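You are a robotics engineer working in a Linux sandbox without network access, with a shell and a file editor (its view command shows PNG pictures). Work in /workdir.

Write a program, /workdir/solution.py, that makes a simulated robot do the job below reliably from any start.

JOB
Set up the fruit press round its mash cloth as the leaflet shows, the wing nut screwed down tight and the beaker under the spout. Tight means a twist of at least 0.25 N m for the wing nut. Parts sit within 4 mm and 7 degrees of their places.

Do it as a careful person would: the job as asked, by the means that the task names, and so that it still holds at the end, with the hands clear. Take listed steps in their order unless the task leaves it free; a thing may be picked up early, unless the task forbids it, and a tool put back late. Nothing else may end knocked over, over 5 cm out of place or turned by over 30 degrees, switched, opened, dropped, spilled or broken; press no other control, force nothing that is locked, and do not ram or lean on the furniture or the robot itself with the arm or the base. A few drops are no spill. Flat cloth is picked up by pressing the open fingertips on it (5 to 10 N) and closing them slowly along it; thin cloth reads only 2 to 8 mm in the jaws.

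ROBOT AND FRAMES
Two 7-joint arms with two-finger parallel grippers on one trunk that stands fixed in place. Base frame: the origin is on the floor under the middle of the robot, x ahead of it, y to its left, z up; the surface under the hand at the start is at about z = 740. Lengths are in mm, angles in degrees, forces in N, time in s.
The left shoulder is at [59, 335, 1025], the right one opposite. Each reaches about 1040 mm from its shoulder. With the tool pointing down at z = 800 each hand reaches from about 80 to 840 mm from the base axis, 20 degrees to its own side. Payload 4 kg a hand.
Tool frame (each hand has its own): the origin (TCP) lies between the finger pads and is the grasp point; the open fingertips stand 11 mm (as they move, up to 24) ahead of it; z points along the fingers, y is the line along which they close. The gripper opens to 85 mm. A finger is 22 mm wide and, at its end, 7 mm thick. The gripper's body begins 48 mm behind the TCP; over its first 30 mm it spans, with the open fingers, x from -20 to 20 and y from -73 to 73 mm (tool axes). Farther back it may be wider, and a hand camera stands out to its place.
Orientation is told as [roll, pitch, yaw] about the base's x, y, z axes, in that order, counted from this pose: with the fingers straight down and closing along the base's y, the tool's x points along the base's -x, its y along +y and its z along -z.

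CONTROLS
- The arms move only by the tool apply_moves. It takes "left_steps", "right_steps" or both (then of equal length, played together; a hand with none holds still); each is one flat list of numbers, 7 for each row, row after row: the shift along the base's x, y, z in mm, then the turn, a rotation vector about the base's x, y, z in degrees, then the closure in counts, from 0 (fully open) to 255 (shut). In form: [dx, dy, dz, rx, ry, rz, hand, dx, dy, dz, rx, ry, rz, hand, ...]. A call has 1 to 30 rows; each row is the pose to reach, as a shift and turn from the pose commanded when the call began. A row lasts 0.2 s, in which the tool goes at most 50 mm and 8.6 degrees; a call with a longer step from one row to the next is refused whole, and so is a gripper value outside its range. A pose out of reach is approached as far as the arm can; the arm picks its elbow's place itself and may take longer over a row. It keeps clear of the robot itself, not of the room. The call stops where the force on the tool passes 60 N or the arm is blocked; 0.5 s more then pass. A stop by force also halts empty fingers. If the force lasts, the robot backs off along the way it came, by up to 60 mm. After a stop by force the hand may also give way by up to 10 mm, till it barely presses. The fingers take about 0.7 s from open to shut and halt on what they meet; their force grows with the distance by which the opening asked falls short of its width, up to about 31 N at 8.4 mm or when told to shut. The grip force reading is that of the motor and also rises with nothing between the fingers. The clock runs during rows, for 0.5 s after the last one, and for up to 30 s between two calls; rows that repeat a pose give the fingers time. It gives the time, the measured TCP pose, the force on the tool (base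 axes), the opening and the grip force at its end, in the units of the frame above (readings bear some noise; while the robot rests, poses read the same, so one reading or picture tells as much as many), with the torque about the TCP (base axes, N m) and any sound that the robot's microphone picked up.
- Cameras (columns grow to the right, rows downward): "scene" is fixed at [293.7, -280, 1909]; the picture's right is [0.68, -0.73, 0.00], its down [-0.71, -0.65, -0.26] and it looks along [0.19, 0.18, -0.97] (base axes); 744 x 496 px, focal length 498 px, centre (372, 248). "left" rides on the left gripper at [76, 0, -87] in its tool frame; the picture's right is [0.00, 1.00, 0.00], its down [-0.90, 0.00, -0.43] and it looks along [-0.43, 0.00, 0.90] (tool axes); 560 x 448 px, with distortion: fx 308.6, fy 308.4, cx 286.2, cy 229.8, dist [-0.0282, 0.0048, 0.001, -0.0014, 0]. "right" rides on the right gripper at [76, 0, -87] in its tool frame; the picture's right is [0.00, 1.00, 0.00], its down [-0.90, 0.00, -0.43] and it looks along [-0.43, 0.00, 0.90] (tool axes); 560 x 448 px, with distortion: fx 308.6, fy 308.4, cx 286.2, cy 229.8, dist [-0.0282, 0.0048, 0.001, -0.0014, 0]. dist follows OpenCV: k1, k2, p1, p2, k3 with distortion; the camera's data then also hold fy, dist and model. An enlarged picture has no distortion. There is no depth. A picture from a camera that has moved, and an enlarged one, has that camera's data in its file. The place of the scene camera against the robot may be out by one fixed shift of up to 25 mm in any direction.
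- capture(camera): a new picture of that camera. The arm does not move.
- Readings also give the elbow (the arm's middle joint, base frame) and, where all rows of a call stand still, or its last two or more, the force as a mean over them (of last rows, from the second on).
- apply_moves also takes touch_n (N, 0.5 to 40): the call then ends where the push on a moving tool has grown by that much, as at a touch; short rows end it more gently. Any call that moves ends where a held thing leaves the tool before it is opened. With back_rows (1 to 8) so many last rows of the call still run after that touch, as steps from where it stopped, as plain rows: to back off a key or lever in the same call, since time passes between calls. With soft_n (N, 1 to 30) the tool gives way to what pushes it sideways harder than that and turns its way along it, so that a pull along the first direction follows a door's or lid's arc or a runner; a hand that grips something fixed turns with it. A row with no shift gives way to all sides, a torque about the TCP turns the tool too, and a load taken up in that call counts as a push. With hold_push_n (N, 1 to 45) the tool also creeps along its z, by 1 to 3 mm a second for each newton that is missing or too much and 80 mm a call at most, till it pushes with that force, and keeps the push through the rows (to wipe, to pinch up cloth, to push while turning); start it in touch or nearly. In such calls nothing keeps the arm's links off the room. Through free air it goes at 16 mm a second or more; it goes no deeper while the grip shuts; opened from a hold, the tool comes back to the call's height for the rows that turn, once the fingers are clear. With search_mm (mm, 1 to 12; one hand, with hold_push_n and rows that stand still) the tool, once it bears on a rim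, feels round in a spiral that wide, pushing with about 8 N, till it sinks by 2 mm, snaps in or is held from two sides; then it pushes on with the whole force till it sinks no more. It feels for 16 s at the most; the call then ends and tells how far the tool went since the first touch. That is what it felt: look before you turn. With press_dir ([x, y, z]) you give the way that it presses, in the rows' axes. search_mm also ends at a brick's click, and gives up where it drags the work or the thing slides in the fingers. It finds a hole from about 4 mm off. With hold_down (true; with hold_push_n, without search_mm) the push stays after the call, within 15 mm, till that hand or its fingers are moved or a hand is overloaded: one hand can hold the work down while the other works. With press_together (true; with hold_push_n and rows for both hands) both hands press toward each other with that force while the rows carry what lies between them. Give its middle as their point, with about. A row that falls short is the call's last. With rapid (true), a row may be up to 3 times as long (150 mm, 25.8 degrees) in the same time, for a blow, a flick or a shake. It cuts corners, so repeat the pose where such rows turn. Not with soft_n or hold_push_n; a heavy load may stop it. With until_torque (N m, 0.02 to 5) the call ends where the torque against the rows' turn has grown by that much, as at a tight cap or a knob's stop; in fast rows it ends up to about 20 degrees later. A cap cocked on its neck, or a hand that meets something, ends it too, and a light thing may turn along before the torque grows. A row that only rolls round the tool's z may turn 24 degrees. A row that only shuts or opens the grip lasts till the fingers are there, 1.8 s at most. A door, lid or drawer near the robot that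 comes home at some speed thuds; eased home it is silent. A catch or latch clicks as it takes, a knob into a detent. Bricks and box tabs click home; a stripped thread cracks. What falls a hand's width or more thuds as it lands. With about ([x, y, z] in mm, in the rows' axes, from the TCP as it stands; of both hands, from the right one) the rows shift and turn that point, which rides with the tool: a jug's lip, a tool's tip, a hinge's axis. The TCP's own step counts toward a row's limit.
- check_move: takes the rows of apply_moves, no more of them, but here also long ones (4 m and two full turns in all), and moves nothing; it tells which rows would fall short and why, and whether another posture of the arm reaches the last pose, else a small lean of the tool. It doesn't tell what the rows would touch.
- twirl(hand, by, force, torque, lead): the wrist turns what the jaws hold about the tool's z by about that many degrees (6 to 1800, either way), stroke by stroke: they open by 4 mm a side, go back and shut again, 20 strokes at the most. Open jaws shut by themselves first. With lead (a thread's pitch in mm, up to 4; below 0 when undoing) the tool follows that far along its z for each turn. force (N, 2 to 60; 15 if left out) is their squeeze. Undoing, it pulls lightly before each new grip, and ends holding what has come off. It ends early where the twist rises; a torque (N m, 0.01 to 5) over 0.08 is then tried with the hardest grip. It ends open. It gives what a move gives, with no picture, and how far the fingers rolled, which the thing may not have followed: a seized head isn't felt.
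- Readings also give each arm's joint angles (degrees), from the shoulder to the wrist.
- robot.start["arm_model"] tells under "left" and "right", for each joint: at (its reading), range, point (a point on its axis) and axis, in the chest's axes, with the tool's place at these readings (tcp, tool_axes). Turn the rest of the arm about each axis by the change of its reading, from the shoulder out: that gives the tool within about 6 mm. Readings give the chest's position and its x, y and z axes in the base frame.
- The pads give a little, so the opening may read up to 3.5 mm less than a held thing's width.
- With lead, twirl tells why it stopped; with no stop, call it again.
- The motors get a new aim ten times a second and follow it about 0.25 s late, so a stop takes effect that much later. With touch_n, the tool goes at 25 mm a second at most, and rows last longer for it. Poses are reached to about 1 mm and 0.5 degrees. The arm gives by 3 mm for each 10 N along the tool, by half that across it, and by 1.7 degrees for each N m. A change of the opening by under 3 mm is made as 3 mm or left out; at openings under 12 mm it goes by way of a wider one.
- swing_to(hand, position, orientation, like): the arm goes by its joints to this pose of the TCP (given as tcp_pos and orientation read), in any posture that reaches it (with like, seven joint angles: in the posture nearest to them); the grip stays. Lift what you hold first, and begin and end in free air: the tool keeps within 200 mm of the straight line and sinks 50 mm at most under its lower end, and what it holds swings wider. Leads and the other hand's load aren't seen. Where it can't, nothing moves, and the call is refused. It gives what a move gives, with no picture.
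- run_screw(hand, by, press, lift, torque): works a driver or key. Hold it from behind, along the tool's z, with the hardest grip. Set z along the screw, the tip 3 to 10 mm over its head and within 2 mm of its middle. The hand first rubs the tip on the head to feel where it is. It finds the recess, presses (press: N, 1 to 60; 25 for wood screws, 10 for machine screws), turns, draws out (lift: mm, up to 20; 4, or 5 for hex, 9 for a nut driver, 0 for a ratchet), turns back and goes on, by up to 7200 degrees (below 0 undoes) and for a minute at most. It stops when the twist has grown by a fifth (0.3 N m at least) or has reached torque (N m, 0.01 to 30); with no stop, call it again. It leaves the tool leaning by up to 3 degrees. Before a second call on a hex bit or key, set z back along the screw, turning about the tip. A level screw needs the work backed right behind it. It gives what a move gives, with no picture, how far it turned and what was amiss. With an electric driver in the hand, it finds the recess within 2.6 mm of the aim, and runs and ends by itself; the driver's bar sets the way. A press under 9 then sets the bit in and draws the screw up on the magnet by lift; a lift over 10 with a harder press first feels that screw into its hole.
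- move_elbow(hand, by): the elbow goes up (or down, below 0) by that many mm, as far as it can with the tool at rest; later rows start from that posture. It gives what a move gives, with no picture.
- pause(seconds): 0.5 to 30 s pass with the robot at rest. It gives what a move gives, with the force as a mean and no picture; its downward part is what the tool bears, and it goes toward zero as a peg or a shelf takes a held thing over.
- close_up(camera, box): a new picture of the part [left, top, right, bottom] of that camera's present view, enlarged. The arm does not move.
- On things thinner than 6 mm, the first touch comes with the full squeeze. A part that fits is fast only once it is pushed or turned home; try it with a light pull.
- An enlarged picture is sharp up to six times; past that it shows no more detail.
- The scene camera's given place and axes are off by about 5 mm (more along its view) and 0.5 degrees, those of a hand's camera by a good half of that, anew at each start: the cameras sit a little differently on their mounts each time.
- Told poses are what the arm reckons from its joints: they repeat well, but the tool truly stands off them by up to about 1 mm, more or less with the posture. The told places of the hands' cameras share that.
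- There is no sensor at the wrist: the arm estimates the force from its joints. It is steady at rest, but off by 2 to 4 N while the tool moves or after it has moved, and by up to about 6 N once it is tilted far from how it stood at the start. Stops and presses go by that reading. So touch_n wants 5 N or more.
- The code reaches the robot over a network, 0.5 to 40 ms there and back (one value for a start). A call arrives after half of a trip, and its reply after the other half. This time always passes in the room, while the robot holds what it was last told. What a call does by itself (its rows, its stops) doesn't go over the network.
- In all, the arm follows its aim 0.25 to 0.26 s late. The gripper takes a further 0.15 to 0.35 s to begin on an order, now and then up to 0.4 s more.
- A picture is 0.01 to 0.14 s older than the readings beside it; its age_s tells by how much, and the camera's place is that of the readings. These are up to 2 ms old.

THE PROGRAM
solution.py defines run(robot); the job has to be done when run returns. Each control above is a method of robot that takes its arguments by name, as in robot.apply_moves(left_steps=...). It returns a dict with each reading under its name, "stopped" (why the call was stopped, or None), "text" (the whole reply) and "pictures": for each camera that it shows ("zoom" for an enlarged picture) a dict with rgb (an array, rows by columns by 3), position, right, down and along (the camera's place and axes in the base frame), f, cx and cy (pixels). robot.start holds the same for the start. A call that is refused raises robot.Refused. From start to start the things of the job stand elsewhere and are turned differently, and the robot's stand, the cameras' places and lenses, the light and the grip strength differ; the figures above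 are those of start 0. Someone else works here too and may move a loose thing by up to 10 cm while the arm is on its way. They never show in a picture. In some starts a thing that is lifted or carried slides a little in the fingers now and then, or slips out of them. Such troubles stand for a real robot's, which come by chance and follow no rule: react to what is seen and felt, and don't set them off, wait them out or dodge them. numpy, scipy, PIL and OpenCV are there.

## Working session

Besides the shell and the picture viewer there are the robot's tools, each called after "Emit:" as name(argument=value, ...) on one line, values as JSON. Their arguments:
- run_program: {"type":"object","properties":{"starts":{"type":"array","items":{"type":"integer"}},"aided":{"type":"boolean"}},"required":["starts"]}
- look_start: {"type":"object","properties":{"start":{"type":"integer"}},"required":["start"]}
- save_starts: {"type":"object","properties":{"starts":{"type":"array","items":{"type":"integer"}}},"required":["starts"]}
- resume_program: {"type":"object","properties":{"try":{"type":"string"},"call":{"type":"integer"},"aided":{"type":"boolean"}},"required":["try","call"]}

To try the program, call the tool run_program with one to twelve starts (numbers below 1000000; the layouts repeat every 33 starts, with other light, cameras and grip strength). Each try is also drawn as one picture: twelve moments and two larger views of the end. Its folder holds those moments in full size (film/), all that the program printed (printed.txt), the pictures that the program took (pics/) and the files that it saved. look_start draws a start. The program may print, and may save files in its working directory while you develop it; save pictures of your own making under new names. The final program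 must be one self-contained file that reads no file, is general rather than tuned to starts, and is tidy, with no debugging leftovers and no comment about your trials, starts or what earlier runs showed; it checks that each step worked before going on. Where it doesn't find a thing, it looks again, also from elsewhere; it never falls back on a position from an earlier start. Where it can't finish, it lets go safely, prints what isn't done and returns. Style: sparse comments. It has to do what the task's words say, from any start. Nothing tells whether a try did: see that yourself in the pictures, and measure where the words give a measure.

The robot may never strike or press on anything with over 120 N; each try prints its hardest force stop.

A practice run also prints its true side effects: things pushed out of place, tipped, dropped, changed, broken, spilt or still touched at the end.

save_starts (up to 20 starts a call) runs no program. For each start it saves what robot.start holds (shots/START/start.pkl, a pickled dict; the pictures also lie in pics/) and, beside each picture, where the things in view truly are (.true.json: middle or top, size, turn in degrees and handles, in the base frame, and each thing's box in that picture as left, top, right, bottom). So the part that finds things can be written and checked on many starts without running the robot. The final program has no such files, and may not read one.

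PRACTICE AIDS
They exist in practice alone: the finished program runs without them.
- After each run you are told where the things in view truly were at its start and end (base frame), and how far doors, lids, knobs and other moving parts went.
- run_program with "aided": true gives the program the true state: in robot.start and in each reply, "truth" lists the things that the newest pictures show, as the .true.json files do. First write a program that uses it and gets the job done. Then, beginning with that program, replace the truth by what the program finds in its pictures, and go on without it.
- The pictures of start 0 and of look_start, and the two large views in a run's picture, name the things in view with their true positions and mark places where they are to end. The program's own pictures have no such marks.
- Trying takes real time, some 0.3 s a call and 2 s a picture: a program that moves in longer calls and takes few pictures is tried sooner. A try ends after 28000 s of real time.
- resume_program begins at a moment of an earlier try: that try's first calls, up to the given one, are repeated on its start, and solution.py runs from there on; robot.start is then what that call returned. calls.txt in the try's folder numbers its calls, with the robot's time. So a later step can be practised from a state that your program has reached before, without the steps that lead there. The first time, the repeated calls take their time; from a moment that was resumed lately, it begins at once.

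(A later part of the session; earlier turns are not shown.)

Emit:
run_program(starts=[120,121,122,123,124,125,126,127])

```text
start 120: the program ran to its end; ended at 809 s after 438 calls; force stops 0; side effects: none; picture: runs/053_start120/film.png
truly, at the start (base frame, mm): press base middle [589.0, 62.0, 863.0], turned -89.0 degrees; basket half middle [752.0, 252.0, 786.0], turned -97.0 degrees; locking staple middle [562.0, -144.0, 767.0], turned -86.0 degrees; basket half middle [798.0, 394.0, 786.0], turned -142.0 degrees; locking staple middle [566.0, -208.0, 767.0], turned -86.0 degrees; half board middle [446.0, 297.0, 753.0], turned -147.0 degrees; half board middle [633.0, 552.0, 753.0], turned 10.0 degrees; notched block middle [382.0, 153.0, 750.0], turned 42.0 degrees; notched block middle [607.0, -271.0, 750.0], turned 15.0 degrees; notched block middle [467.0, -158.0, 750.0], turned 4.0 degrees; notched block middle [637.0, -162.0, 750.0], turned 64.0 degrees; pressure plate middle [454.0, -360.0, 750.0], turned 115.0 degrees; juice beaker middle [486.0, -246.0, 766.0], turned 164.0 degrees; wing nut middle [566.0, -383.0, 755.0], turned 121.0 degrees; staple block middle [564.0, -176.0, 755.0], turned -86.0 degrees
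truly, at the end (base frame, mm): press base middle [589.0, 62.0, 863.0], turned -89.0 degrees; basket half middle [615.0, 95.0, 864.0], turned 92.0 degrees; locking staple middle [693.0, 64.0, 899.0], turned -88.0 degrees; basket half middle [618.0, 30.0, 864.0], turned -89.0 degrees; locking staple middle [541.0, 60.0, 899.0], turned -87.0 degrees; half board middle [616.0, 91.0, 901.0], turned 91.0 degrees; half board middle [617.0, 34.0, 901.0], turned -88.0 degrees; notched block middle [641.0, 63.0, 918.0], turned 91.0 degrees; notched block middle [617.0, 38.0, 932.0], turned 1.0 degrees; notched block middle [592.0, 61.0, 918.0], turned -89.0 degrees; notched block middle [616.0, 86.0, 932.0], turned 1.0 degrees; pressure plate middle [617.0, 62.0, 952.0], turned -103.0 degrees; juice beaker middle [491.0, 60.0, 780.0], turned -125.0 degrees; wing nut middle [616.0, 63.0, 977.0], turned -30.0 degrees
Setback: the wing nut is not where it was
The fruit press is set up.

start 121: the program ran to its end; ended at 804 s after 430 calls; force stops 0; side effects: none; picture: runs/053_start121/film.png
truly, at the start (base frame, mm): press base middle [529.0, -64.0, 863.0], turned -90.0 degrees; basket half middle [607.0, 139.0, 786.0], turned -63.0 degrees; locking staple middle [560.0, -309.0, 767.0], turned -105.0 degrees; basket half middle [603.0, 261.0, 786.0], turned -86.0 degrees; locking staple middle [544.0, -371.0, 767.0], turned -105.0 degrees; half board middle [569.0, 390.0, 753.0], turned 72.0 degrees; half board middle [413.0, 190.0, 753.0], turned -24.0 degrees; notched block middle [618.0, -231.0, 750.0], turned 11.0 degrees; notched block middle [453.0, -460.0, 750.0], turned -57.0 degrees; notched block middle [664.0, -346.0, 750.0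], turned -34.0 degrees; notched block middle [766.0, -111.0, 750.0], turned -126.0 degrees; pressure plate middle [682.0, -528.0, 750.0], turned 92.0 degrees; juice beaker middle [429.0, -340.0, 766.0], turned 78.0 degrees; wing nut middle [558.0, -494.0, 755.0], turned 87.0 degrees; staple block middle [552.0, -340.0, 755.0], turned -105.0 degrees
truly, at the end (base frame, mm): press base middle [529.0, -64.0, 863.0], turned -90.0 degrees; basket half middle [557.0, -97.0, 864.0], turned -91.0 degrees; locking staple middle [482.0, -63.0, 899.0], turned -90.0 degrees; basket half middle [557.0, -31.0, 864.0], turned 89.0 degrees; locking staple middle [634.0, -65.0, 899.0], turned -90.0 degrees; half board middle [557.0, -36.0, 901.0], turned 90.0 degrees; half board middle [557.0, -92.0, 901.0], turned -91.0 degrees; notched block middle [581.0, -64.0, 918.0], turned 90.0 degrees; notched block middle [557.0, -88.0, 932.0], turned 179.0 degrees; notched block middle [533.0, -63.0, 918.0], turned -90.0 degrees; notched block middle [557.0, -41.0, 932.0], turned 179.0 degrees; pressure plate middle [558.0, -65.0, 952.0], turned 5.0 degrees; juice beaker middle [431.0, -62.0, 780.0], turned 128.0 degrees; wing nut middle [557.0, -64.0, 977.0], turned 107.0 degrees; staple block middle [552.0, -340.0, 755.0], turned -105.0 degrees
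Setback: the basket half is not where it was
The fruit press is set up.

start 122: the program ran to its end; ended at 774 s after 422 calls; force stops 0; side effects: none; picture: runs/053_start122/film.png
truly, at the start (base frame, mm): press base middle [642.0, 66.0, 863.0], turned 94.0 degrees; basket half middle [582.0, 255.0, 786.0], turned -90.0 degrees; locking staple middle [625.0, -166.0, 767.0], turned -101.0 degrees; basket half middle [677.0, 384.0, 786.0], turned -115.0 degrees; locking staple middle [613.0, -229.0, 767.0], turned -101.0 degrees; half board middle [388.0, 183.0, 753.0], turned 157.0 degrees; half board middle [472.0, 461.0, 753.0], turned -57.0 degrees; notched block middle [427.0, -445.0, 750.0], turned -141.0 degrees; notched block middle [582.0, -332.0, 750.0], turned -40.0 degrees; notched block middle [748.0, -147.0, 750.0], turned 65.0 degrees; notched block middle [419.0, -239.0, 750.0], turned -169.0 degrees; pressure plate middle [501.0, -157.0, 750.0], turned 45.0 degrees; juice beaker middle [461.0, -322.0, 766.0], turned -122.0 degrees; wing nut middle [713.0, -288.0, 755.0], turned 63.0 degrees; staple block middle [619.0, -197.0, 755.0], turned -101.0 degrees
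truly, at the end (base frame, mm): press base middle [642.0, 66.0, 863.0], turned 94.0 degrees; basket half middle [613.0, 97.0, 864.0], turned 93.0 degrees; locking staple middle [691.0, 70.0, 899.0], turned -86.0 degrees; basket half middle [617.0, 32.0, 864.0], turned -86.0 degrees; locking staple middle [540.0, 60.0, 899.0], turned -86.0 degrees; half board middle [614.0, 92.0, 901.0], turned 93.0 degrees; half board middle [617.0, 36.0, 901.0], turned -87.0 degrees; notched block middle [614.0, 89.0, 932.0], turned 4.0 degrees; notched block middle [616.0, 41.0, 932.0], turned 4.0 degrees; notched block middle [592.0, 63.0, 918.0], turned 93.0 degrees; notched block middle [640.0, 66.0, 918.0], turned 93.0 degrees; pressure plate middle [615.0, 65.0, 952.0], turned 174.0 degrees; juice beaker middle [740.0, 71.0, 780.0], turned -173.0 degrees; wing nut middle [615.0, 65.0, 977.0], turned -30.0 degrees
The fruit press is set up.

start 123: the program ran to its end; ended at 965 s after 512 calls; force stops 0; side effects: none; picture: runs/053_start123/film.png
truly, at the start (base frame, mm): press base middle [553.0, 30.0, 863.0], turned -90.0 degrees; basket half middle [652.0, 236.0, 786.0], turned -101.0 degrees; locking staple middle [626.0, -195.0, 767.0], turned -55.0 degrees; basket half middle [652.0, 361.0, 786.0], turned 115.0 degrees; locking staple middle [663.0, -247.0, 767.0], turned -55.0 degrees; half board middle [436.0, 272.0, 753.0], turned -121.0 degrees; half board middle [473.0, 377.0, 753.0], turned -83.0 degrees; notched block middle [402.0, -153.0, 750.0], turned 60.0 degrees; notched block middle [483.0, -159.0, 750.0], turned -107.0 degrees; notched block middle [741.0, 30.0, 750.0], turned 62.0 degrees; notched block middle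 [638.0, -326.0, 750.0], turned 17.0 degrees; pressure plate middle [438.0, -361.0, 750.0], turned 19.0 degrees; juice beaker middle [539.0, -387.0, 766.0], turned 17.0 degrees; wing nut middle [432.0, -257.0, 755.0], turned 173.0 degrees; staple block middle [644.0, -221.0, 755.0], turned -55.0 degrees
truly, at the end (base frame, mm): press base middle [553.0, 30.0, 863.0], turned -90.0 degrees; basket half middle [580.0, -3.0, 864.0], turned -90.0 degrees; locking staple middle [504.0, 29.0, 899.0], turned -89.0 degrees; basket half middle [579.0, 63.0, 864.0], turned 90.0 degrees; locking staple middle [656.0, 30.0, 899.0], turned -89.0 degrees; half board middle [579.0, 58.0, 901.0], turned 90.0 degrees; half board middle [580.0, 2.0, 901.0], turned -90.0 degrees; notched block middle [604.0, 30.0, 918.0], turned -90.0 degrees; notched block middle [556.0, 29.0, 918.0], turned 90.0 degrees; notched block middle [580.0, 54.0, 932.0], turned 0.0 degrees; notched block middle [580.0, 6.0, 932.0], turned 0.0 degrees; pressure plate middle [581.0, 30.0, 952.0], turned 174.0 degrees; juice beaker middle [454.0, 31.0, 780.0], turned -120.0 degrees; wing nut middle [580.0, 30.0, 977.0], turned 143.0 degrees
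Setback: the staple did not come up
Setback: the wing nut did not come up
The fruit press is set up.

start 124: the program ran to its end; ended at 862 s after 443 calls; force stops 0; side effects: none; picture: runs/053_start124/film.png
truly, at the start (base frame, mm): press base middle [612.0, -17.0, 863.0], turned -89.0 degrees; basket half middle [801.0, 217.0, 786.0], turned 143.0 degrees; locking staple middle [724.0, -181.0, 767.0], turned -91.0 degrees; basket half middle [598.0, 293.0, 786.0], turned -94.0 degrees; locking staple middle [722.0, -245.0, 767.0], turned -91.0 degrees; half board middle [490.0, 185.0, 753.0], turned 124.0 degrees; half board middle [568.0, 420.0, 753.0], turned -80.0 degrees; notched block middle [639.0, -281.0, 750.0], turned -51.0 degrees; notched block middle [620.0, -506.0, 750.0], turned -132.0 degrees; notched block middle [554.0, -174.0, 750.0], turned -165.0 degrees; notched block middle [440.0, -161.0, 750.0], turned -8.0 degrees; pressure plate middle [752.0, -425.0, 750.0], turned -101.0 degrees; juice beaker middle [538.0, -336.0, 766.0], turned -91.0 degrees; wing nut middle [470.0, -287.0, 755.0], turned 77.0 degrees; staple block middle [723.0, -213.0, 755.0], turned -91.0 degrees
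truly, at the end (base frame, mm): press base middle [612.0, -17.0, 863.0], turned -89.0 degrees; basket half middle [639.0, 16.0, 864.0], turned 91.0 degrees; locking staple middle [716.0, -15.0, 899.0], turned -89.0 degrees; basket half middle [640.0, -50.0, 864.0], turned -89.0 degrees; locking staple middle [564.0, -17.0, 899.0], turned -89.0 degrees; half board middle [640.0, 12.0, 901.0], turned 91.0 degrees; half board middle [641.0, -44.0, 901.0], turned -89.0 degrees; notched block middle [664.0, -16.0, 918.0], turned 91.0 degrees; notched block middle [616.0, -16.0, 918.0], turned 92.0 degrees; notched block middle [640.0, -41.0, 932.0], turned -179.0 degrees; notched block middle [639.0, 7.0, 932.0], turned 1.0 degrees; pressure plate middle [640.0, -17.0, 952.0], turned -145.0 degrees; juice beaker middle [514.0, -18.0, 780.0], turned 171.0 degrees; wing nut middle [639.0, -16.0, 977.0], turned 114.0 degrees
Setback: the notched block is not where it was
The fruit press is set up.

start 125: the program ran to its end; ended at 742 s after 402 calls; force stops 0; side effects: none; picture: runs/053_start125/film.png
truly, at the start (base frame, mm): press base middle [575.0, -11.0, 863.0], turned 88.0 degrees; basket half middle [821.0, 151.0, 786.0], turned -87.0 degrees; locking staple middle [603.0, -247.0, 767.0], turned -89.0 degrees; basket half middle [648.0, 286.0, 786.0], turned -95.0 degrees; locking staple middle [604.0, -311.0, 767.0], turned -89.0 degrees; half board middle [430.0, 187.0, 753.0], turned 53.0 degrees; half board middle [482.0, 447.0, 753.0], turned 13.0 degrees; notched block middle [641.0, -433.0, 750.0], turned -6.0 degrees; notched block middle [530.0, -254.0, 750.0], turned -72.0 degrees; notched block middle [431.0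, -207.0, 750.0], turned -48.0 degrees; notched block middle [664.0, -332.0, 750.0], turned -72.0 degrees; pressure plate middle [451.0, -306.0, 750.0], turned -174.0 degrees; juice beaker middle [528.0, -471.0, 766.0], turned -7.0 degrees; wing nut middle [414.0, -486.0, 755.0], turned -72.0 degrees; staple block middle [604.0, -279.0, 755.0], turned -89.0 degrees
truly, at the end (base frame, mm): press base middle [575.0, -11.0, 863.0], turned 88.0 degrees; basket half middle [547.0, -42.0, 864.0], turned -91.0 degrees; locking staple middle [625.0, -12.0, 899.0], turned -91.0 degrees; basket half middle [549.0, 23.0, 864.0], turned 88.0 degrees; locking staple middle [472.0, -7.0, 899.0], turned -91.0 degrees; half board middle [547.0, -38.0, 901.0], turned -93.0 degrees; half board middle [549.0, 18.0, 901.0], turned 88.0 degrees; notched block middle [548.0, -33.0, 932.0], turned -2.0 degrees; notched block middle [524.0, -8.0, 918.0], turned -92.0 degrees; notched block middle [572.0, -11.0, 918.0], turned -92.0 degrees; notched block middle [549.0, 15.0, 932.0], turned 178.0 degrees; pressure plate middle [549.0, -10.0, 952.0], turned 75.0 degrees; juice beaker middle [675.0, -14.0, 780.0], turned -47.0 degrees; wing nut middle [548.0, -10.0, 977.0], turned 127.0 degrees
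The fruit press is set up.

start 126: the program ran to its end; ended at 733 s after 405 calls; force stops 0; side effects: none; picture: runs/053_start126/film.png
truly, at the start (base frame, mm): press base middle [645.0, -57.0, 863.0], turned 83.0 degrees; basket half middle [740.0, 197.0, 786.0], turned 134.0 degrees; locking staple middle [685.0, -243.0, 767.0], turned -90.0 degrees; basket half middle [601.0, 271.0, 786.0], turned 2.0 degrees; locking staple middle [684.0, -307.0, 767.0], turned -90.0 degrees; half board middle [489.0, 169.0, 753.0], turned -108.0 degrees; half board middle [483.0, 396.0, 753.0], turned 83.0 degrees; notched block middle [479.0, -544.0, 750.0], turned -135.0 degrees; notched block middle [703.0, -399.0, 750.0], turned -92.0 degrees; notched block middle [469.0, -241.0, 750.0], turned -13.0 degrees; notched block middle [602.0, -231.0, 750.0], turned -149.0 degrees; pressure plate middle [466.0, -347.0, 750.0], turned -31.0 degrees; juice beaker middle [583.0, -509.0, 766.0], turned 152.0 degrees; wing nut middle [605.0, -340.0, 755.0], turned 154.0 degrees
truly, at the end (base frame, mm): press base middle [645.0, -57.0, 863.0], turned 83.0 degrees; basket half middle [622.0, -21.0, 864.0], turned 83.0 degrees; locking staple middle [693.0, -63.0, 899.0], turned -97.0 degrees; basket half middle [613.0, -87.0, 864.0], turned -97.0 degrees; locking staple middle [543.0, -45.0, 899.0], turned -97.0 degrees; half board middle [615.0, -82.0, 901.0], turned -97.0 degrees; half board middle [620.0, -27.0, 901.0], turned 83.0 degrees; notched block middle [642.0, -57.0, 918.0], turned 84.0 degrees; notched block middle [615.0, -78.0, 932.0], turned -6.0 degrees; notched block middle [594.0, -52.0, 918.0], turned -96.0 degrees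; notched block middle [620.0, -31.0, 932.0], turned 174.0 degrees; pressure plate middle [617.0, -54.0, 952.0], turned -135.0 degrees; juice beaker middle [741.0, -68.0, 780.0], turned 165.0 degrees; wing nut middle [617.0, -54.0, 977.0], turned 176.0 degrees
The fruit press is set up.

start 127: the program ran to its end; ended at 757 s after 410 calls; force stops 0; side effects: none; picture: runs/053_start127/film.png
truly, at the start (base frame, mm): press base middle [603.0, 80.0, 863.0], turned -90.0 degrees; basket half middle [775.0, 352.0, 786.0], turned 40.0 degrees; locking staple middle [710.0, -131.0, 767.0], turned -74.0 degrees; basket half middle [603.0, 446.0, 786.0], turned 20.0 degrees; locking staple middle [728.0, -193.0, 767.0], turned -74.0 degrees; half board middle [488.0, 340.0, 753.0], turned -14.0 degrees; half board middle [478.0, 519.0, 753.0], turned -1.0 degrees; notched block middle [421.0, 74.0, 750.0], turned -116.0 degrees; notched block middle [472.0, -129.0, 750.0], turned -36.0 degrees; notched block middle [567.0, -137.0, 750.0], turned 1.0 degrees; notched block middle [633.0, -277.0, 750.0], turned 53.0 degrees; pressure plate middle [491.0, -301.0, 750.0], turned -125.0 degrees; juice beaker middle [553.0, -196.0, 766.0], turned 82.0 degrees; wing nut middle [787.0, -40.0, 755.0], turned -107.0 degrees
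truly, at the end (base frame, mm): press base middle [602.0, 80.0, 863.0], turned -90.0 degrees; basket half middle [630.0, 112.0, 864.0], turned 90.0 degrees; locking staple middle [555.0, 80.0, 899.0], turned -90.0 degrees; basket half middle [630.0, 47.0, 864.0], turned -90.0 degrees; locking staple middle [706.0, 80.0, 899.0], turned -90.0 degrees; half board middle [630.0, 108.0, 901.0], turned 90.0 degrees; half board middle [630.0, 52.0, 901.0], turned -90.0 degrees; notched block middle [654.0, 79.0, 918.0], turned 90.0 degrees; notched block middle [606.0, 80.0, 918.0], turned -90.0 degrees; notched block middle [630.0, 103.0, 932.0], turned 0.0 degrees; notched block middle [630.0, 56.0, 932.0], turned 0.0 degrees; pressure plate middle [630.0, 80.0, 952.0], turned -56.0 degrees; juice beaker middle [504.0, 79.0, 780.0], turned 142.0 degrees; wing nut middle [630.0, 80.0, 977.0], turned 131.0 degrees
The fruit press is set up.
```

```bash
cd /workdir; ls runs/053_start120 runs/053_start120/film; cat dev/measure.py; cat dev/ends.py; python dev/ends.py runs/053_start*; tail -5 runs/053_start120/calls.txt | cut -c1-200
```

```text
runs/053_start120:
calls.txt
film
film.png
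pics
printed.txt
solution.py

runs/053_start120/film:
00_0s.png
01_31s.png
02_59s.png
03_116s.png
04_149s.png
05_191s.png
06_258s.png
07_333s.png
08_414s.png
09_533s.png
10_668s.png
11_809s.png
import re,sys,numpy as np
for line in sys.stdin:
    if 'at the end' not in line: continue
    it=[(n.strip(),np.array([float(x),float(y),float(z)]),float(a)) for n,x,y,z,a in re.findall(r'(?:: |; )([a-z ]+) middle \[([-\d.]+), ([-\d.]+), ([-\d.]+)\], turned ([-\d.]+)',line)]
    b=[i for i in it if i[0]=='press base'][0]; a=np.radians(b[2]); R=np.array([[np.cos(a),np.sin(a)],[-np.sin(a),np.cos(a)]])
    ideal={'basket half':([(33,0,864),(-33,0,864)],180),'locking staple':([(0,76,899),(0,-76,899)],180),'half board':([(28,0,901),(-28,0,901)],180),
      'notched block':([(0,24,918),(0,-24,918),(24,0,932),(-24,0,932)],90),'pressure plate':([(0,0,952)],0),'wing nut':([(0,0,977)],0),'juice beaker':([(0,-126,780)],0)}
    worst=(0,''),(0,''); n=0
    for name,p,yaw in it:
        if name in ideal:
            q=np.r_[R@(p-b[1])[:2]-[0,27.5],p[2]]; d=min(np.linalg.norm(q-np.array(t)) for t in ideal[name][0]); per=ideal[name][1]
            ang=abs((yaw-b[2]+per/2)%per-per/2) if per else 0; worst=max(worst[0],(round(d,1),name)),max(worst[1],(ang,name)); n+=1
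    print(n,'parts; worst',worst)
import sys,glob,cv2,numpy as np
rows=[]
for r in sys.argv[1:]:
    fs=sorted(glob.glob(f'/workdir/{r}/pics/*.png'),key=lambda f:int(f.split('/')[-1].split('_')[0]))
    fs=[f for f in fs if 'zoom' not in f and 'scene' not in f]
    pick=[fs[-9],fs[-5],fs[-1]]
    ims=[cv2.resize(cv2.imread(f),(420,336)) for f in pick]
    for im,f in zip(ims,pick): cv2.putText(im,r[5:]+' '+f.split('/')[-1],(4,16),0,0.5,(0,255,255),1)
    rows.append(np.hstack(ims))
cv2.imwrite('/tmp/ends.png',np.vstack(rows))
434 802.9 s capture
435 802.9 s close_up
436 802.9 s close_up
437 806.1 s pause
438 809.2 s apply_moves
```

View /tmp/ends.png

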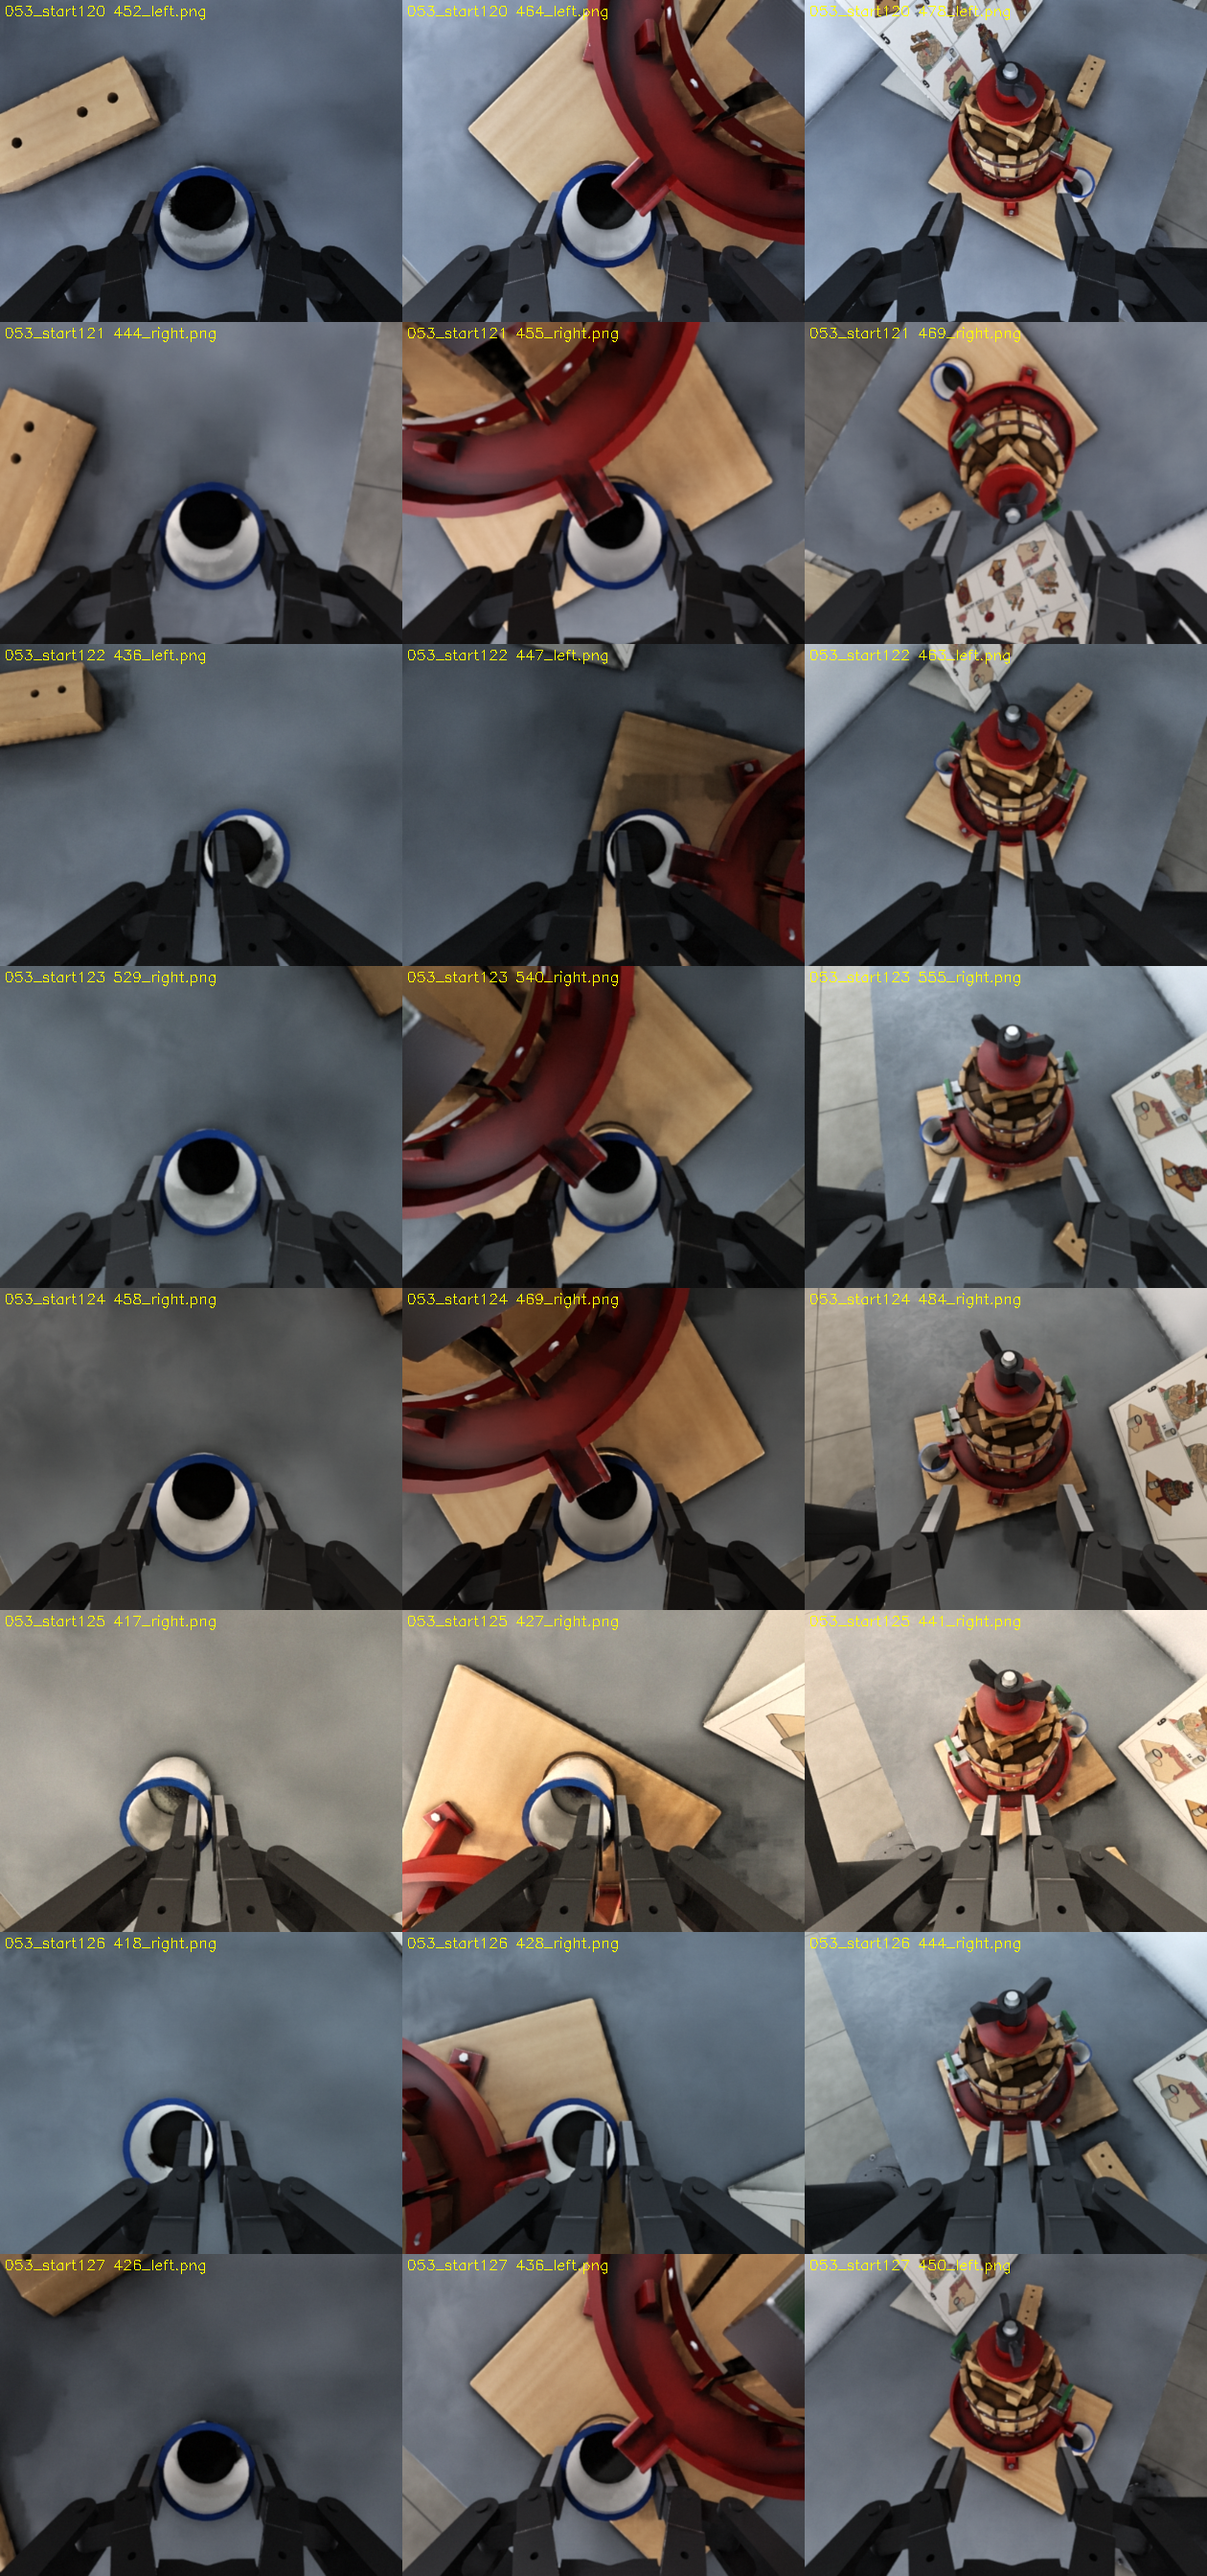

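Emit:
run_program(starts=[128,129,130,131,132,133,134,135])

```text
start 128: the program ran to its end; ended at 760 s after 417 calls; force stops 0; side effects: none; picture: runs/054_start128/film.png
truly, at the start (base frame, mm): press base middle [570.0, 22.0, 863.0], turned -88.0 degrees; basket half middle [564.0, 196.0, 786.0], turned -87.0 degrees; locking staple middle [646.0, -201.0, 767.0], turned -96.0 degrees; basket half middle [775.0, 248.0, 786.0], turned -112.0 degrees; locking staple middle [639.0, -265.0, 767.0], turned -96.0 degrees; half board middle [382.0, 251.0, 753.0], turned 167.0 degrees; half board middle [428.0, 413.0, 753.0], turned 58.0 degrees; notched block middle [380.0, -20.0, 750.0], turned 98.0 degrees; notched block middle [379.0, -121.0, 750.0], turned -82.0 degrees; notched block middle [731.0, -186.0, 750.0], turned -63.0 degrees; notched block middle [511.0, -310.0, 750.0], turned -60.0 degrees; pressure plate middle [418.0, -228.0, 750.0], turned -15.0 degrees; juice beaker middle [552.0, -171.0, 766.0], turned -131.0 degrees; wing nut middle [596.0, -364.0, 755.0], turned 129.0 degrees; staple block middle [643.0, -233.0, 755.0], turned -96.0 degrees
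truly, at the end (base frame, mm): press base middle [570.0, 22.0, 863.0], turned -88.0 degrees; basket half middle [596.0, 56.0, 864.0], turned 92.0 degrees; locking staple middle [674.0, 27.0, 899.0], turned -86.0 degrees; basket half middle [599.0, -9.0, 864.0], turned -88.0 degrees; locking staple middle [523.0, 21.0, 899.0], turned -86.0 degrees; half board middle [597.0, 52.0, 901.0], turned 92.0 degrees; half board middle [599.0, -5.0, 901.0], turned -88.0 degrees; notched block middle [599.0, -1.0, 932.0], turned -178.0 degrees; notched block middle [574.0, 22.0, 918.0], turned -88.0 degrees; notched block middle [597.0, 48.0, 932.0], turned 2.0 degrees; notched block middle [622.0, 24.0, 918.0], turned -88.0 degrees; pressure plate middle [598.0, 24.0, 952.0], turned 127.0 degrees; juice beaker middle [472.0, 19.0, 780.0], turned 69.0 degrees; wing nut middle [597.0, 23.0, 977.0], turned 175.0 degrees
The fruit press is set up.

start 129: the program ran to its end; ended at 885 s after 458 calls; force stops 0; side effects: none; picture: runs/054_start129/film.png
truly, at the start (base frame, mm): press base middle [553.0, -70.0, 863.0], turned -90.0 degrees; basket half middle [821.0, 23.0, 786.0], turned -125.0 degrees; locking staple middle [670.0, -231.0, 767.0], turned -95.0 degrees; basket half middle [697.0, 268.0, 786.0], turned 84.0 degrees; locking staple middle [665.0, -295.0, 767.0], turned -95.0 degrees; half board middle [537.0, 210.0, 753.0], turned -96.0 degrees; half board middle [426.0, 328.0, 753.0], turned -172.0 degrees; notched block middle [375.0, -66.0, 750.0], turned 64.0 degrees; notched block middle [463.0, -322.0, 750.0], turned 165.0 degrees; notched block middle [588.0, -270.0, 750.0], turned 102.0 degrees; notched block middle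 [412.0, -456.0, 750.0], turned 77.0 degrees; pressure plate middle [496.0, -554.0, 750.0], turned 174.0 degrees; juice beaker middle [738.0, -162.0, 766.0], turned 176.0 degrees; wing nut middle [639.0, -468.0, 755.0], turned 171.0 degrees; staple block middle [667.0, -263.0, 755.0], turned -95.0 degrees
truly, at the end (base frame, mm): press base middle [552.0, -70.0, 863.0], turned -90.0 degrees; basket half middle [580.0, -103.0, 864.0], turned -90.0 degrees; locking staple middle [503.0, -70.0, 899.0], turned -87.0 degrees; basket half middle [579.0, -37.0, 864.0], turned 89.0 degrees; locking staple middle [654.0, -69.0, 899.0], turned -88.0 degrees; half board middle [579.0, -42.0, 901.0], turned 90.0 degrees; half board middle [581.0, -98.0, 901.0], turned -90.0 degrees; notched block middle [556.0, -70.0, 918.0], turned -89.0 degrees; notched block middle [580.0, -94.0, 932.0], turned -179.0 degrees; notched block middle [604.0, -69.0, 918.0], turned 91.0 degrees; notched block middle [579.0, -46.0, 932.0], turned 1.0 degrees; pressure plate middle [580.0, -70.0, 952.0], turned 88.0 degrees; juice beaker middle [454.0, -69.0, 780.0], turned 70.0 degrees; wing nut middle [580.0, -70.0, 977.0], turned 149.0 degrees
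Setback: the half board is not where it was
The fruit press is set up.

start 130: the program ran to its end; ended at 929 s after 503 calls; force stops 0; side effects: none; picture: runs/054_start130/film.png
truly, at the start (base frame, mm): press base middle [556.0, 20.0, 863.0], turned -93.0 degrees; basket half middle [667.0, 220.0, 786.0], turned -106.0 degrees; locking staple middle [655.0, -154.0, 767.0], turned -87.0 degrees; basket half middle [721.0, 375.0, 786.0], turned -65.0 degrees; locking staple middle [659.0, -218.0, 767.0], turned -87.0 degrees; half board middle [467.0, 213.0, 753.0], turned 59.0 degrees; half board middle [408.0, 341.0, 753.0], turned 77.0 degrees; notched block middle [389.0, -160.0, 750.0], turned -103.0 degrees; notched block middle [725.0, -291.0, 750.0], turned -30.0 degrees; notched block middle [479.0, -169.0, 750.0], turned -114.0 degrees; notched block middle [536.0, -240.0, 750.0], turned -76.0 degrees; pressure plate middle [416.0, -285.0, 750.0], turned -48.0 degrees; juice beaker middle [465.0, -431.0, 766.0], turned -19.0 degrees; wing nut middle [685.0, -379.0, 755.0], turned 160.0 degrees; staple block middle [657.0, -186.0, 755.0], turned -87.0 degrees
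truly, at the end (base frame, mm): press base middle [556.0, 20.0, 863.0], turned -93.0 degrees; basket half middle [586.0, 51.0, 864.0], turned 87.0 degrees; locking staple middle [660.0, 15.0, 899.0], turned -94.0 degrees; basket half middle [582.0, -14.0, 864.0], turned -93.0 degrees; locking staple middle [508.0, 23.0, 899.0], turned -93.0 degrees; half board middle [585.0, 47.0, 901.0], turned 87.0 degrees; half board middle [582.0, -10.0, 901.0], turned -93.0 degrees; notched block middle [560.0, 19.0, 918.0], turned -94.0 degrees; notched block middle [583.0, -5.0, 932.0], turned -3.0 degrees; notched block middle [586.0, 43.0, 932.0], turned -3.0 degrees; notched block middle [608.0, 17.0, 918.0], turned -93.0 degrees; pressure plate middle [584.0, 18.0, 952.0], turned -147.0 degrees; juice beaker middle [458.0, 25.0, 780.0], turned 45.0 degrees; wing nut middle [584.0, 18.0, 977.0], turned 146.0 degrees
Setback: the basket half did not come up
Setback: the pressure plate did not come up
The fruit press is set up.

start 131: the program ran to its end; ended at 852 s after 454 calls; force stops 0; side effects: none; picture: runs/054_start131/film.png
truly, at the start (base frame, mm): press base middle [574.0, -50.0, 863.0], turned -90.0 degrees; basket half middle [536.0, 149.0, 786.0], turned 119.0 degrees; locking staple middle [599.0, -287.0, 767.0], turned -82.0 degrees; basket half middle [577.0, 273.0, 786.0], turned -91.0 degrees; locking staple middle [607.0, -351.0, 767.0], turned -82.0 degrees; half board middle [373.0, -47.0, 753.0], turned 0.0 degrees; half board middle [561.0, 361.0, 753.0], turned 84.0 degrees; notched block middle [385.0, -179.0, 750.0], turned 116.0 degrees; notched block middle [471.0, -287.0, 750.0], turned 138.0 degrees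; notched block middle [707.0, -276.0, 750.0], turned 168.0 degrees; notched block middle [519.0, -363.0, 750.0], turned 19.0 degrees; pressure plate middle [509.0, -513.0, 750.0], turned -173.0 degrees; juice beaker middle [623.0, -466.0, 766.0], turned 143.0 degrees; wing nut middle [726.0, -456.0, 755.0], turned -79.0 degrees; staple block middle [603.0, -319.0, 755.0], turned -82.0 degrees
truly, at the end (base frame, mm): press base middle [638.0, -115.0, 863.0], turned -89.0 degrees; basket half middle [666.0, -82.0, 864.0], turned 91.0 degrees; locking staple middle [591.0, -116.0, 899.0], turned -89.0 degrees; basket half middle [666.0, -147.0, 864.0], turned -90.0 degrees; half board middle [667.0, -143.0, 901.0], turned -89.0 degrees; half board middle [666.0, -87.0, 901.0], turned 91.0 degrees; notched block middle [690.0, -115.0, 918.0], turned 90.0 degrees; notched block middle [642.0, -115.0, 918.0], turned 91.0 degrees; notched block middle [667.0, -139.0, 932.0], turned -179.0 degrees; notched block middle [666.0, -91.0, 932.0], turned 1.0 degrees; pressure plate middle [667.0, -115.0, 952.0], turned 103.0 degrees; juice beaker middle [540.0, -117.0, 780.0], turned 22.0 degrees
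The fruit press is set up.

start 132: the program ran to its end; ended at 1012 s after 510 calls; force stops 0; side effects: none; picture: runs/054_start132/film.png
truly, at the start (base frame, mm): press base middle [626.0, -43.0, 863.0], turned -88.0 degrees; basket half middle [565.0, 147.0, 786.0], turned -82.0 degrees; locking staple middle [561.0, -223.0, 767.0], turned -107.0 degrees; basket half middle [635.0, 293.0, 786.0], turned 71.0 degrees; locking staple middle [542.0, -285.0, 767.0], turned -107.0 degrees; half board middle [402.0, 99.0, 753.0], turned -171.0 degrees; half board middle [433.0, 345.0, 753.0], turned -169.0 degrees; notched block middle [399.0, -41.0, 750.0], turned 79.0 degrees; notched block middle [452.0, -412.0, 750.0], turned -135.0 degrees; notched block middle [450.0, -255.0, 750.0], turned 156.0 degrees; notched block middle [519.0, -443.0, 750.0], turned 91.0 degrees; pressure plate middle [422.0, -517.0, 750.0], turned -137.0 degrees; juice beaker middle [690.0, -372.0, 766.0], turned 23.0 degrees; wing nut middle [566.0, -403.0, 755.0], turned -77.0 degrees; staple block middle [551.0, -254.0, 755.0], turned -107.0 degrees
truly, at the end (base frame, mm): press base middle [626.0, -43.0, 863.0], turned -89.0 degrees; basket half middle [654.0, -75.0, 864.0], turned -88.0 degrees; locking staple middle [728.0, -40.0, 899.0], turned -90.0 degrees; basket half middle [653.0, -10.0, 864.0], turned 91.0 degrees; locking staple middle [577.0, -45.0, 899.0], turned -90.0 degrees; half board middle [655.0, -69.0, 901.0], turned -88.0 degrees; half board middle [652.0, -14.0, 901.0], turned 92.0 degrees; notched block middle [654.0, -66.0, 932.0], turned -179.0 degrees; notched block middle [630.0, -43.0, 918.0], turned 92.0 degrees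; notched block middle [653.0, -18.0, 932.0], turned -179.0 degrees; notched block middle [677.0, -41.0, 918.0], turned 91.0 degrees; pressure plate middle [654.0, -41.0, 952.0], turned -17.0 degrees; juice beaker middle [527.0, -46.0, 780.0], turned -88.0 degrees; wing nut middle [654.0, -42.0, 977.0], turned -63.0 degrees
Setback: the fingers did not get hold of the half board
Setback: the notched block did not come up
The fruit press is set up.

start 133: the program ran to its end; ended at 942 s after 477 calls; force stops 0; side effects: none; picture: runs/054_start133/film.png
truly, at the start (base frame, mm): press base middle [754.0, -4.0, 863.0], turned 168.0 degrees; basket half middle [670.0, 256.0, 786.0], turned 82.0 degrees; locking staple middle [730.0, -227.0, 767.0], turned -92.0 degrees; basket half middle [652.0, 428.0, 786.0], turned -21.0 degrees; locking staple middle [728.0, -291.0, 767.0], turned -92.0 degrees; half board middle [524.0, 150.0, 753.0], turned -88.0 degrees; half board middle [518.0, 367.0, 753.0], turned 174.0 degrees; notched block middle [525.0, 10.0, 750.0], turned -15.0 degrees; notched block middle [790.0, -280.0, 750.0], turned 109.0 degrees; notched block middle [475.0, -203.0, 750.0], turned -76.0 degrees; notched block middle [585.0, -391.0, 750.0], turned -67.0 degrees; pressure plate middle [664.0, -494.0, 750.0], turned 96.0 degrees; juice beaker middle [566.0, -283.0, 766.0], turned 135.0 degrees; wing nut middle [553.0, -146.0, 755.0], turned 127.0 degrees
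truly, at the end (base frame, mm): press base middle [754.0, -4.0, 863.0], turned 168.0 degrees; basket half middle [780.0, -36.0, 864.0], turned -12.0 degrees; locking staple middle [763.0, 46.0, 899.0], turned 170.0 degrees; basket half middle [716.0, -24.0, 864.0], turned 169.0 degrees; locking staple middle [734.0, -103.0, 899.0], turned -8.0 degrees; half board middle [775.0, -35.0, 901.0], turned -12.0 degrees; half board middle [721.0, -24.0, 901.0], turned 168.0 degrees; notched block middle [772.0, -33.0, 932.0], turned 78.0 degrees; notched block middle [725.0, -24.0, 932.0], turned -102.0 degrees; notched block middle [744.0, -52.0, 918.0], turned -12.0 degrees; notched block middle [754.0, -5.0, 918.0], turned -11.0 degrees; pressure plate middle [748.0, -30.0, 952.0], turned 35.0 degrees; juice beaker middle [773.0, 94.0, 780.0], turned 133.0 degrees; wing nut middle [748.0, -31.0, 977.0], turned 140.0 degrees
Setback: the arm was stopped: stopped in row 11 (left hand): the held thing left the tool; the commanded pose is now the measured one
The fruit press is set up.

start 134: the program ran to its end; ended at 838 s after 447 calls; force stops 0; side effects: none; picture: runs/054_start134/film.png
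truly, at the start (base frame, mm): press base middle [516.0, 35.0, 863.0], turned 91.0 degrees; basket half middle [599.0, 227.0, 786.0], turned 94.0 degrees; locking staple middle [603.0, -146.0, 767.0], turned -117.0 degrees; basket half middle [442.0, 443.0, 786.0], turned -15.0 degrees; locking staple middle [574.0, -203.0, 767.0], turned -117.0 degrees; half board middle [408.0, 237.0, 753.0], turned -5.0 degrees; half board middle [607.0, 417.0, 753.0], turned -121.0 degrees; notched block middle [399.0, -132.0, 750.0], turned -153.0 degrees; notched block middle [730.0, -102.0, 750.0], turned -68.0 degrees; notched block middle [535.0, -416.0, 750.0], turned -131.0 degrees; notched block middle [453.0, -191.0, 750.0], turned 11.0 degrees; pressure plate middle [454.0, -289.0, 750.0], turned 59.0 degrees; juice beaker middle [735.0, -333.0, 766.0], turned 54.0 degrees; wing nut middle [611.0, -306.0, 755.0], turned -90.0 degrees; staple block middle [588.0, -175.0, 755.0], turned -117.0 degrees
truly, at the end (base frame, mm): press base middle [516.0, 35.0, 863.0], turned 91.0 degrees; basket half middle [489.0, 67.0, 864.0], turned 91.0 degrees; locking staple middle [565.0, 36.0, 899.0], turned -89.0 degrees; basket half middle [490.0, 2.0, 864.0], turned -88.0 degrees; locking staple middle [413.0, 32.0, 899.0], turned -89.0 degrees; half board middle [490.0, 6.0, 901.0], turned -89.0 degrees; half board middle [489.0, 62.0, 901.0], turned 91.0 degrees; notched block middle [465.0, 34.0, 918.0], turned -89.0 degrees; notched block middle [488.0, 59.0, 932.0], turned 2.0 degrees; notched block middle [490.0, 11.0, 932.0], turned 2.0 degrees; notched block middle [513.0, 35.0, 918.0], turned -89.0 degrees; pressure plate middle [489.0, 34.0, 952.0], turned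 -149.0 degrees; juice beaker middle [615.0, 37.0, 780.0], turned 131.0 degrees; wing nut middle [489.0, 34.0, 977.0], turned -15.0 degrees
Setback: the beaker is not where it was
The fruit press is set up.

start 135: the program ran to its end; ended at 822 s after 461 calls; force stops 0; side effects: none; picture: runs/054_start135/film.png
truly, at the start (base frame, mm): press base middle [643.0, 11.0, 863.0], turned -89.0 degrees; basket half middle [722.0, 201.0, 786.0], turned -82.0 degrees; locking staple middle [646.0, -183.0, 767.0], turned -127.0 degrees; basket half middle [754.0, 351.0, 786.0], turned 38.0 degrees; locking staple middle [608.0, -233.0, 767.0], turned -127.0 degrees; half board middle [450.0, -38.0, 753.0], turned 12.0 degrees; half board middle [497.0, 303.0, 753.0], turned 75.0 degrees; notched block middle [481.0, -145.0, 750.0], turned 178.0 degrees; notched block middle [530.0, -217.0, 750.0], turned -71.0 degrees; notched block middle [499.0, -321.0, 750.0], turned 131.0 degrees; notched block middle [732.0, -372.0, 750.0], turned 24.0 degrees; pressure plate middle [539.0, -425.0, 750.0], turned -24.0 degrees; juice beaker middle [854.0, -68.0, 766.0], turned -165.0 degrees; wing nut middle [629.0, -302.0, 755.0], turned 5.0 degrees; staple block middle [627.0, -208.0, 755.0], turned -127.0 degrees
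truly, at the end (base frame, mm): press base middle [643.0, 11.0, 863.0], turned -89.0 degrees; basket half middle [671.0, -21.0, 864.0], turned -89.0 degrees; locking staple middle [746.0, 12.0, 899.0], turned -88.0 degrees; basket half middle [669.0, 45.0, 864.0], turned 90.0 degrees; locking staple middle [594.0, 11.0, 899.0], turned 94.0 degrees; half board middle [671.0, -17.0, 901.0], turned -89.0 degrees; half board middle [670.0, 39.0, 901.0], turned 91.0 degrees; notched block middle [695.0, 11.0, 918.0], turned 91.0 degrees; notched block middle [647.0, 10.0, 918.0], turned -89.0 degrees; notched block middle [670.0, 35.0, 932.0], turned -179.0 degrees; notched block middle [671.0, -13.0, 932.0], turned 1.0 degrees; pressure plate middle [669.0, 11.0, 952.0], turned -103.0 degrees; juice beaker middle [545.0, 9.0, 780.0], turned 163.0 degrees; wing nut middle [670.0, 11.0, 977.0], turned -9.0 degrees
Setback: the staple met something on its way in
The fruit press is set up.
```

View /workdir/runs/054_start131/film.png

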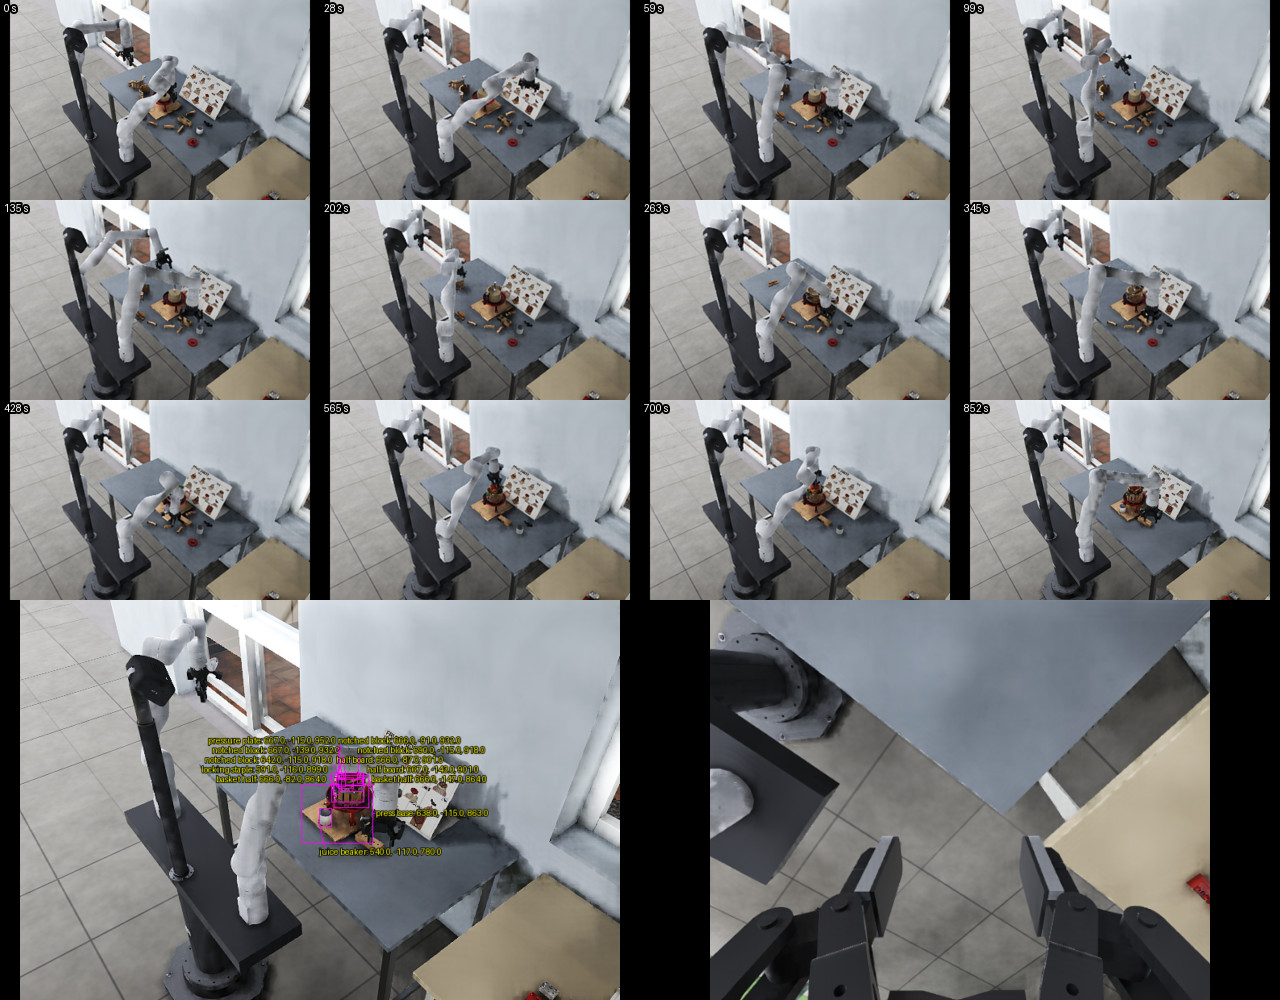

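```bash
cd /workdir; cat > dev/ends2.py <<'E'
import sys,glob,cv2,numpy as np
ims=[]
for r in sys.argv[1:]:
    fs=sorted(glob.glob(f'/workdir/{r}/pics/*.png'),key=lambda f:int(f.split('/')[-1].split('_')[0]))
    fs=[f for f in fs if 'zoom' not in f and 'scene' not in f]
    for f in fs[-2:]:
        im=cv2.imread(f)[:336,70:490].copy(); cv2.putText(im,r[5:],(4,16),0,0.5,(0,255,255),1); ims.append(im)
while len(ims)%4: ims.append(ims[0]*0)
cv2.imwrite('/tmp/ends.png',np.vstack([np.hstack(ims[k:k+4]) for k in range(0,len(ims),4)]))
E
python dev/ends2.py runs/054_start*
```

```text
(no output)
```

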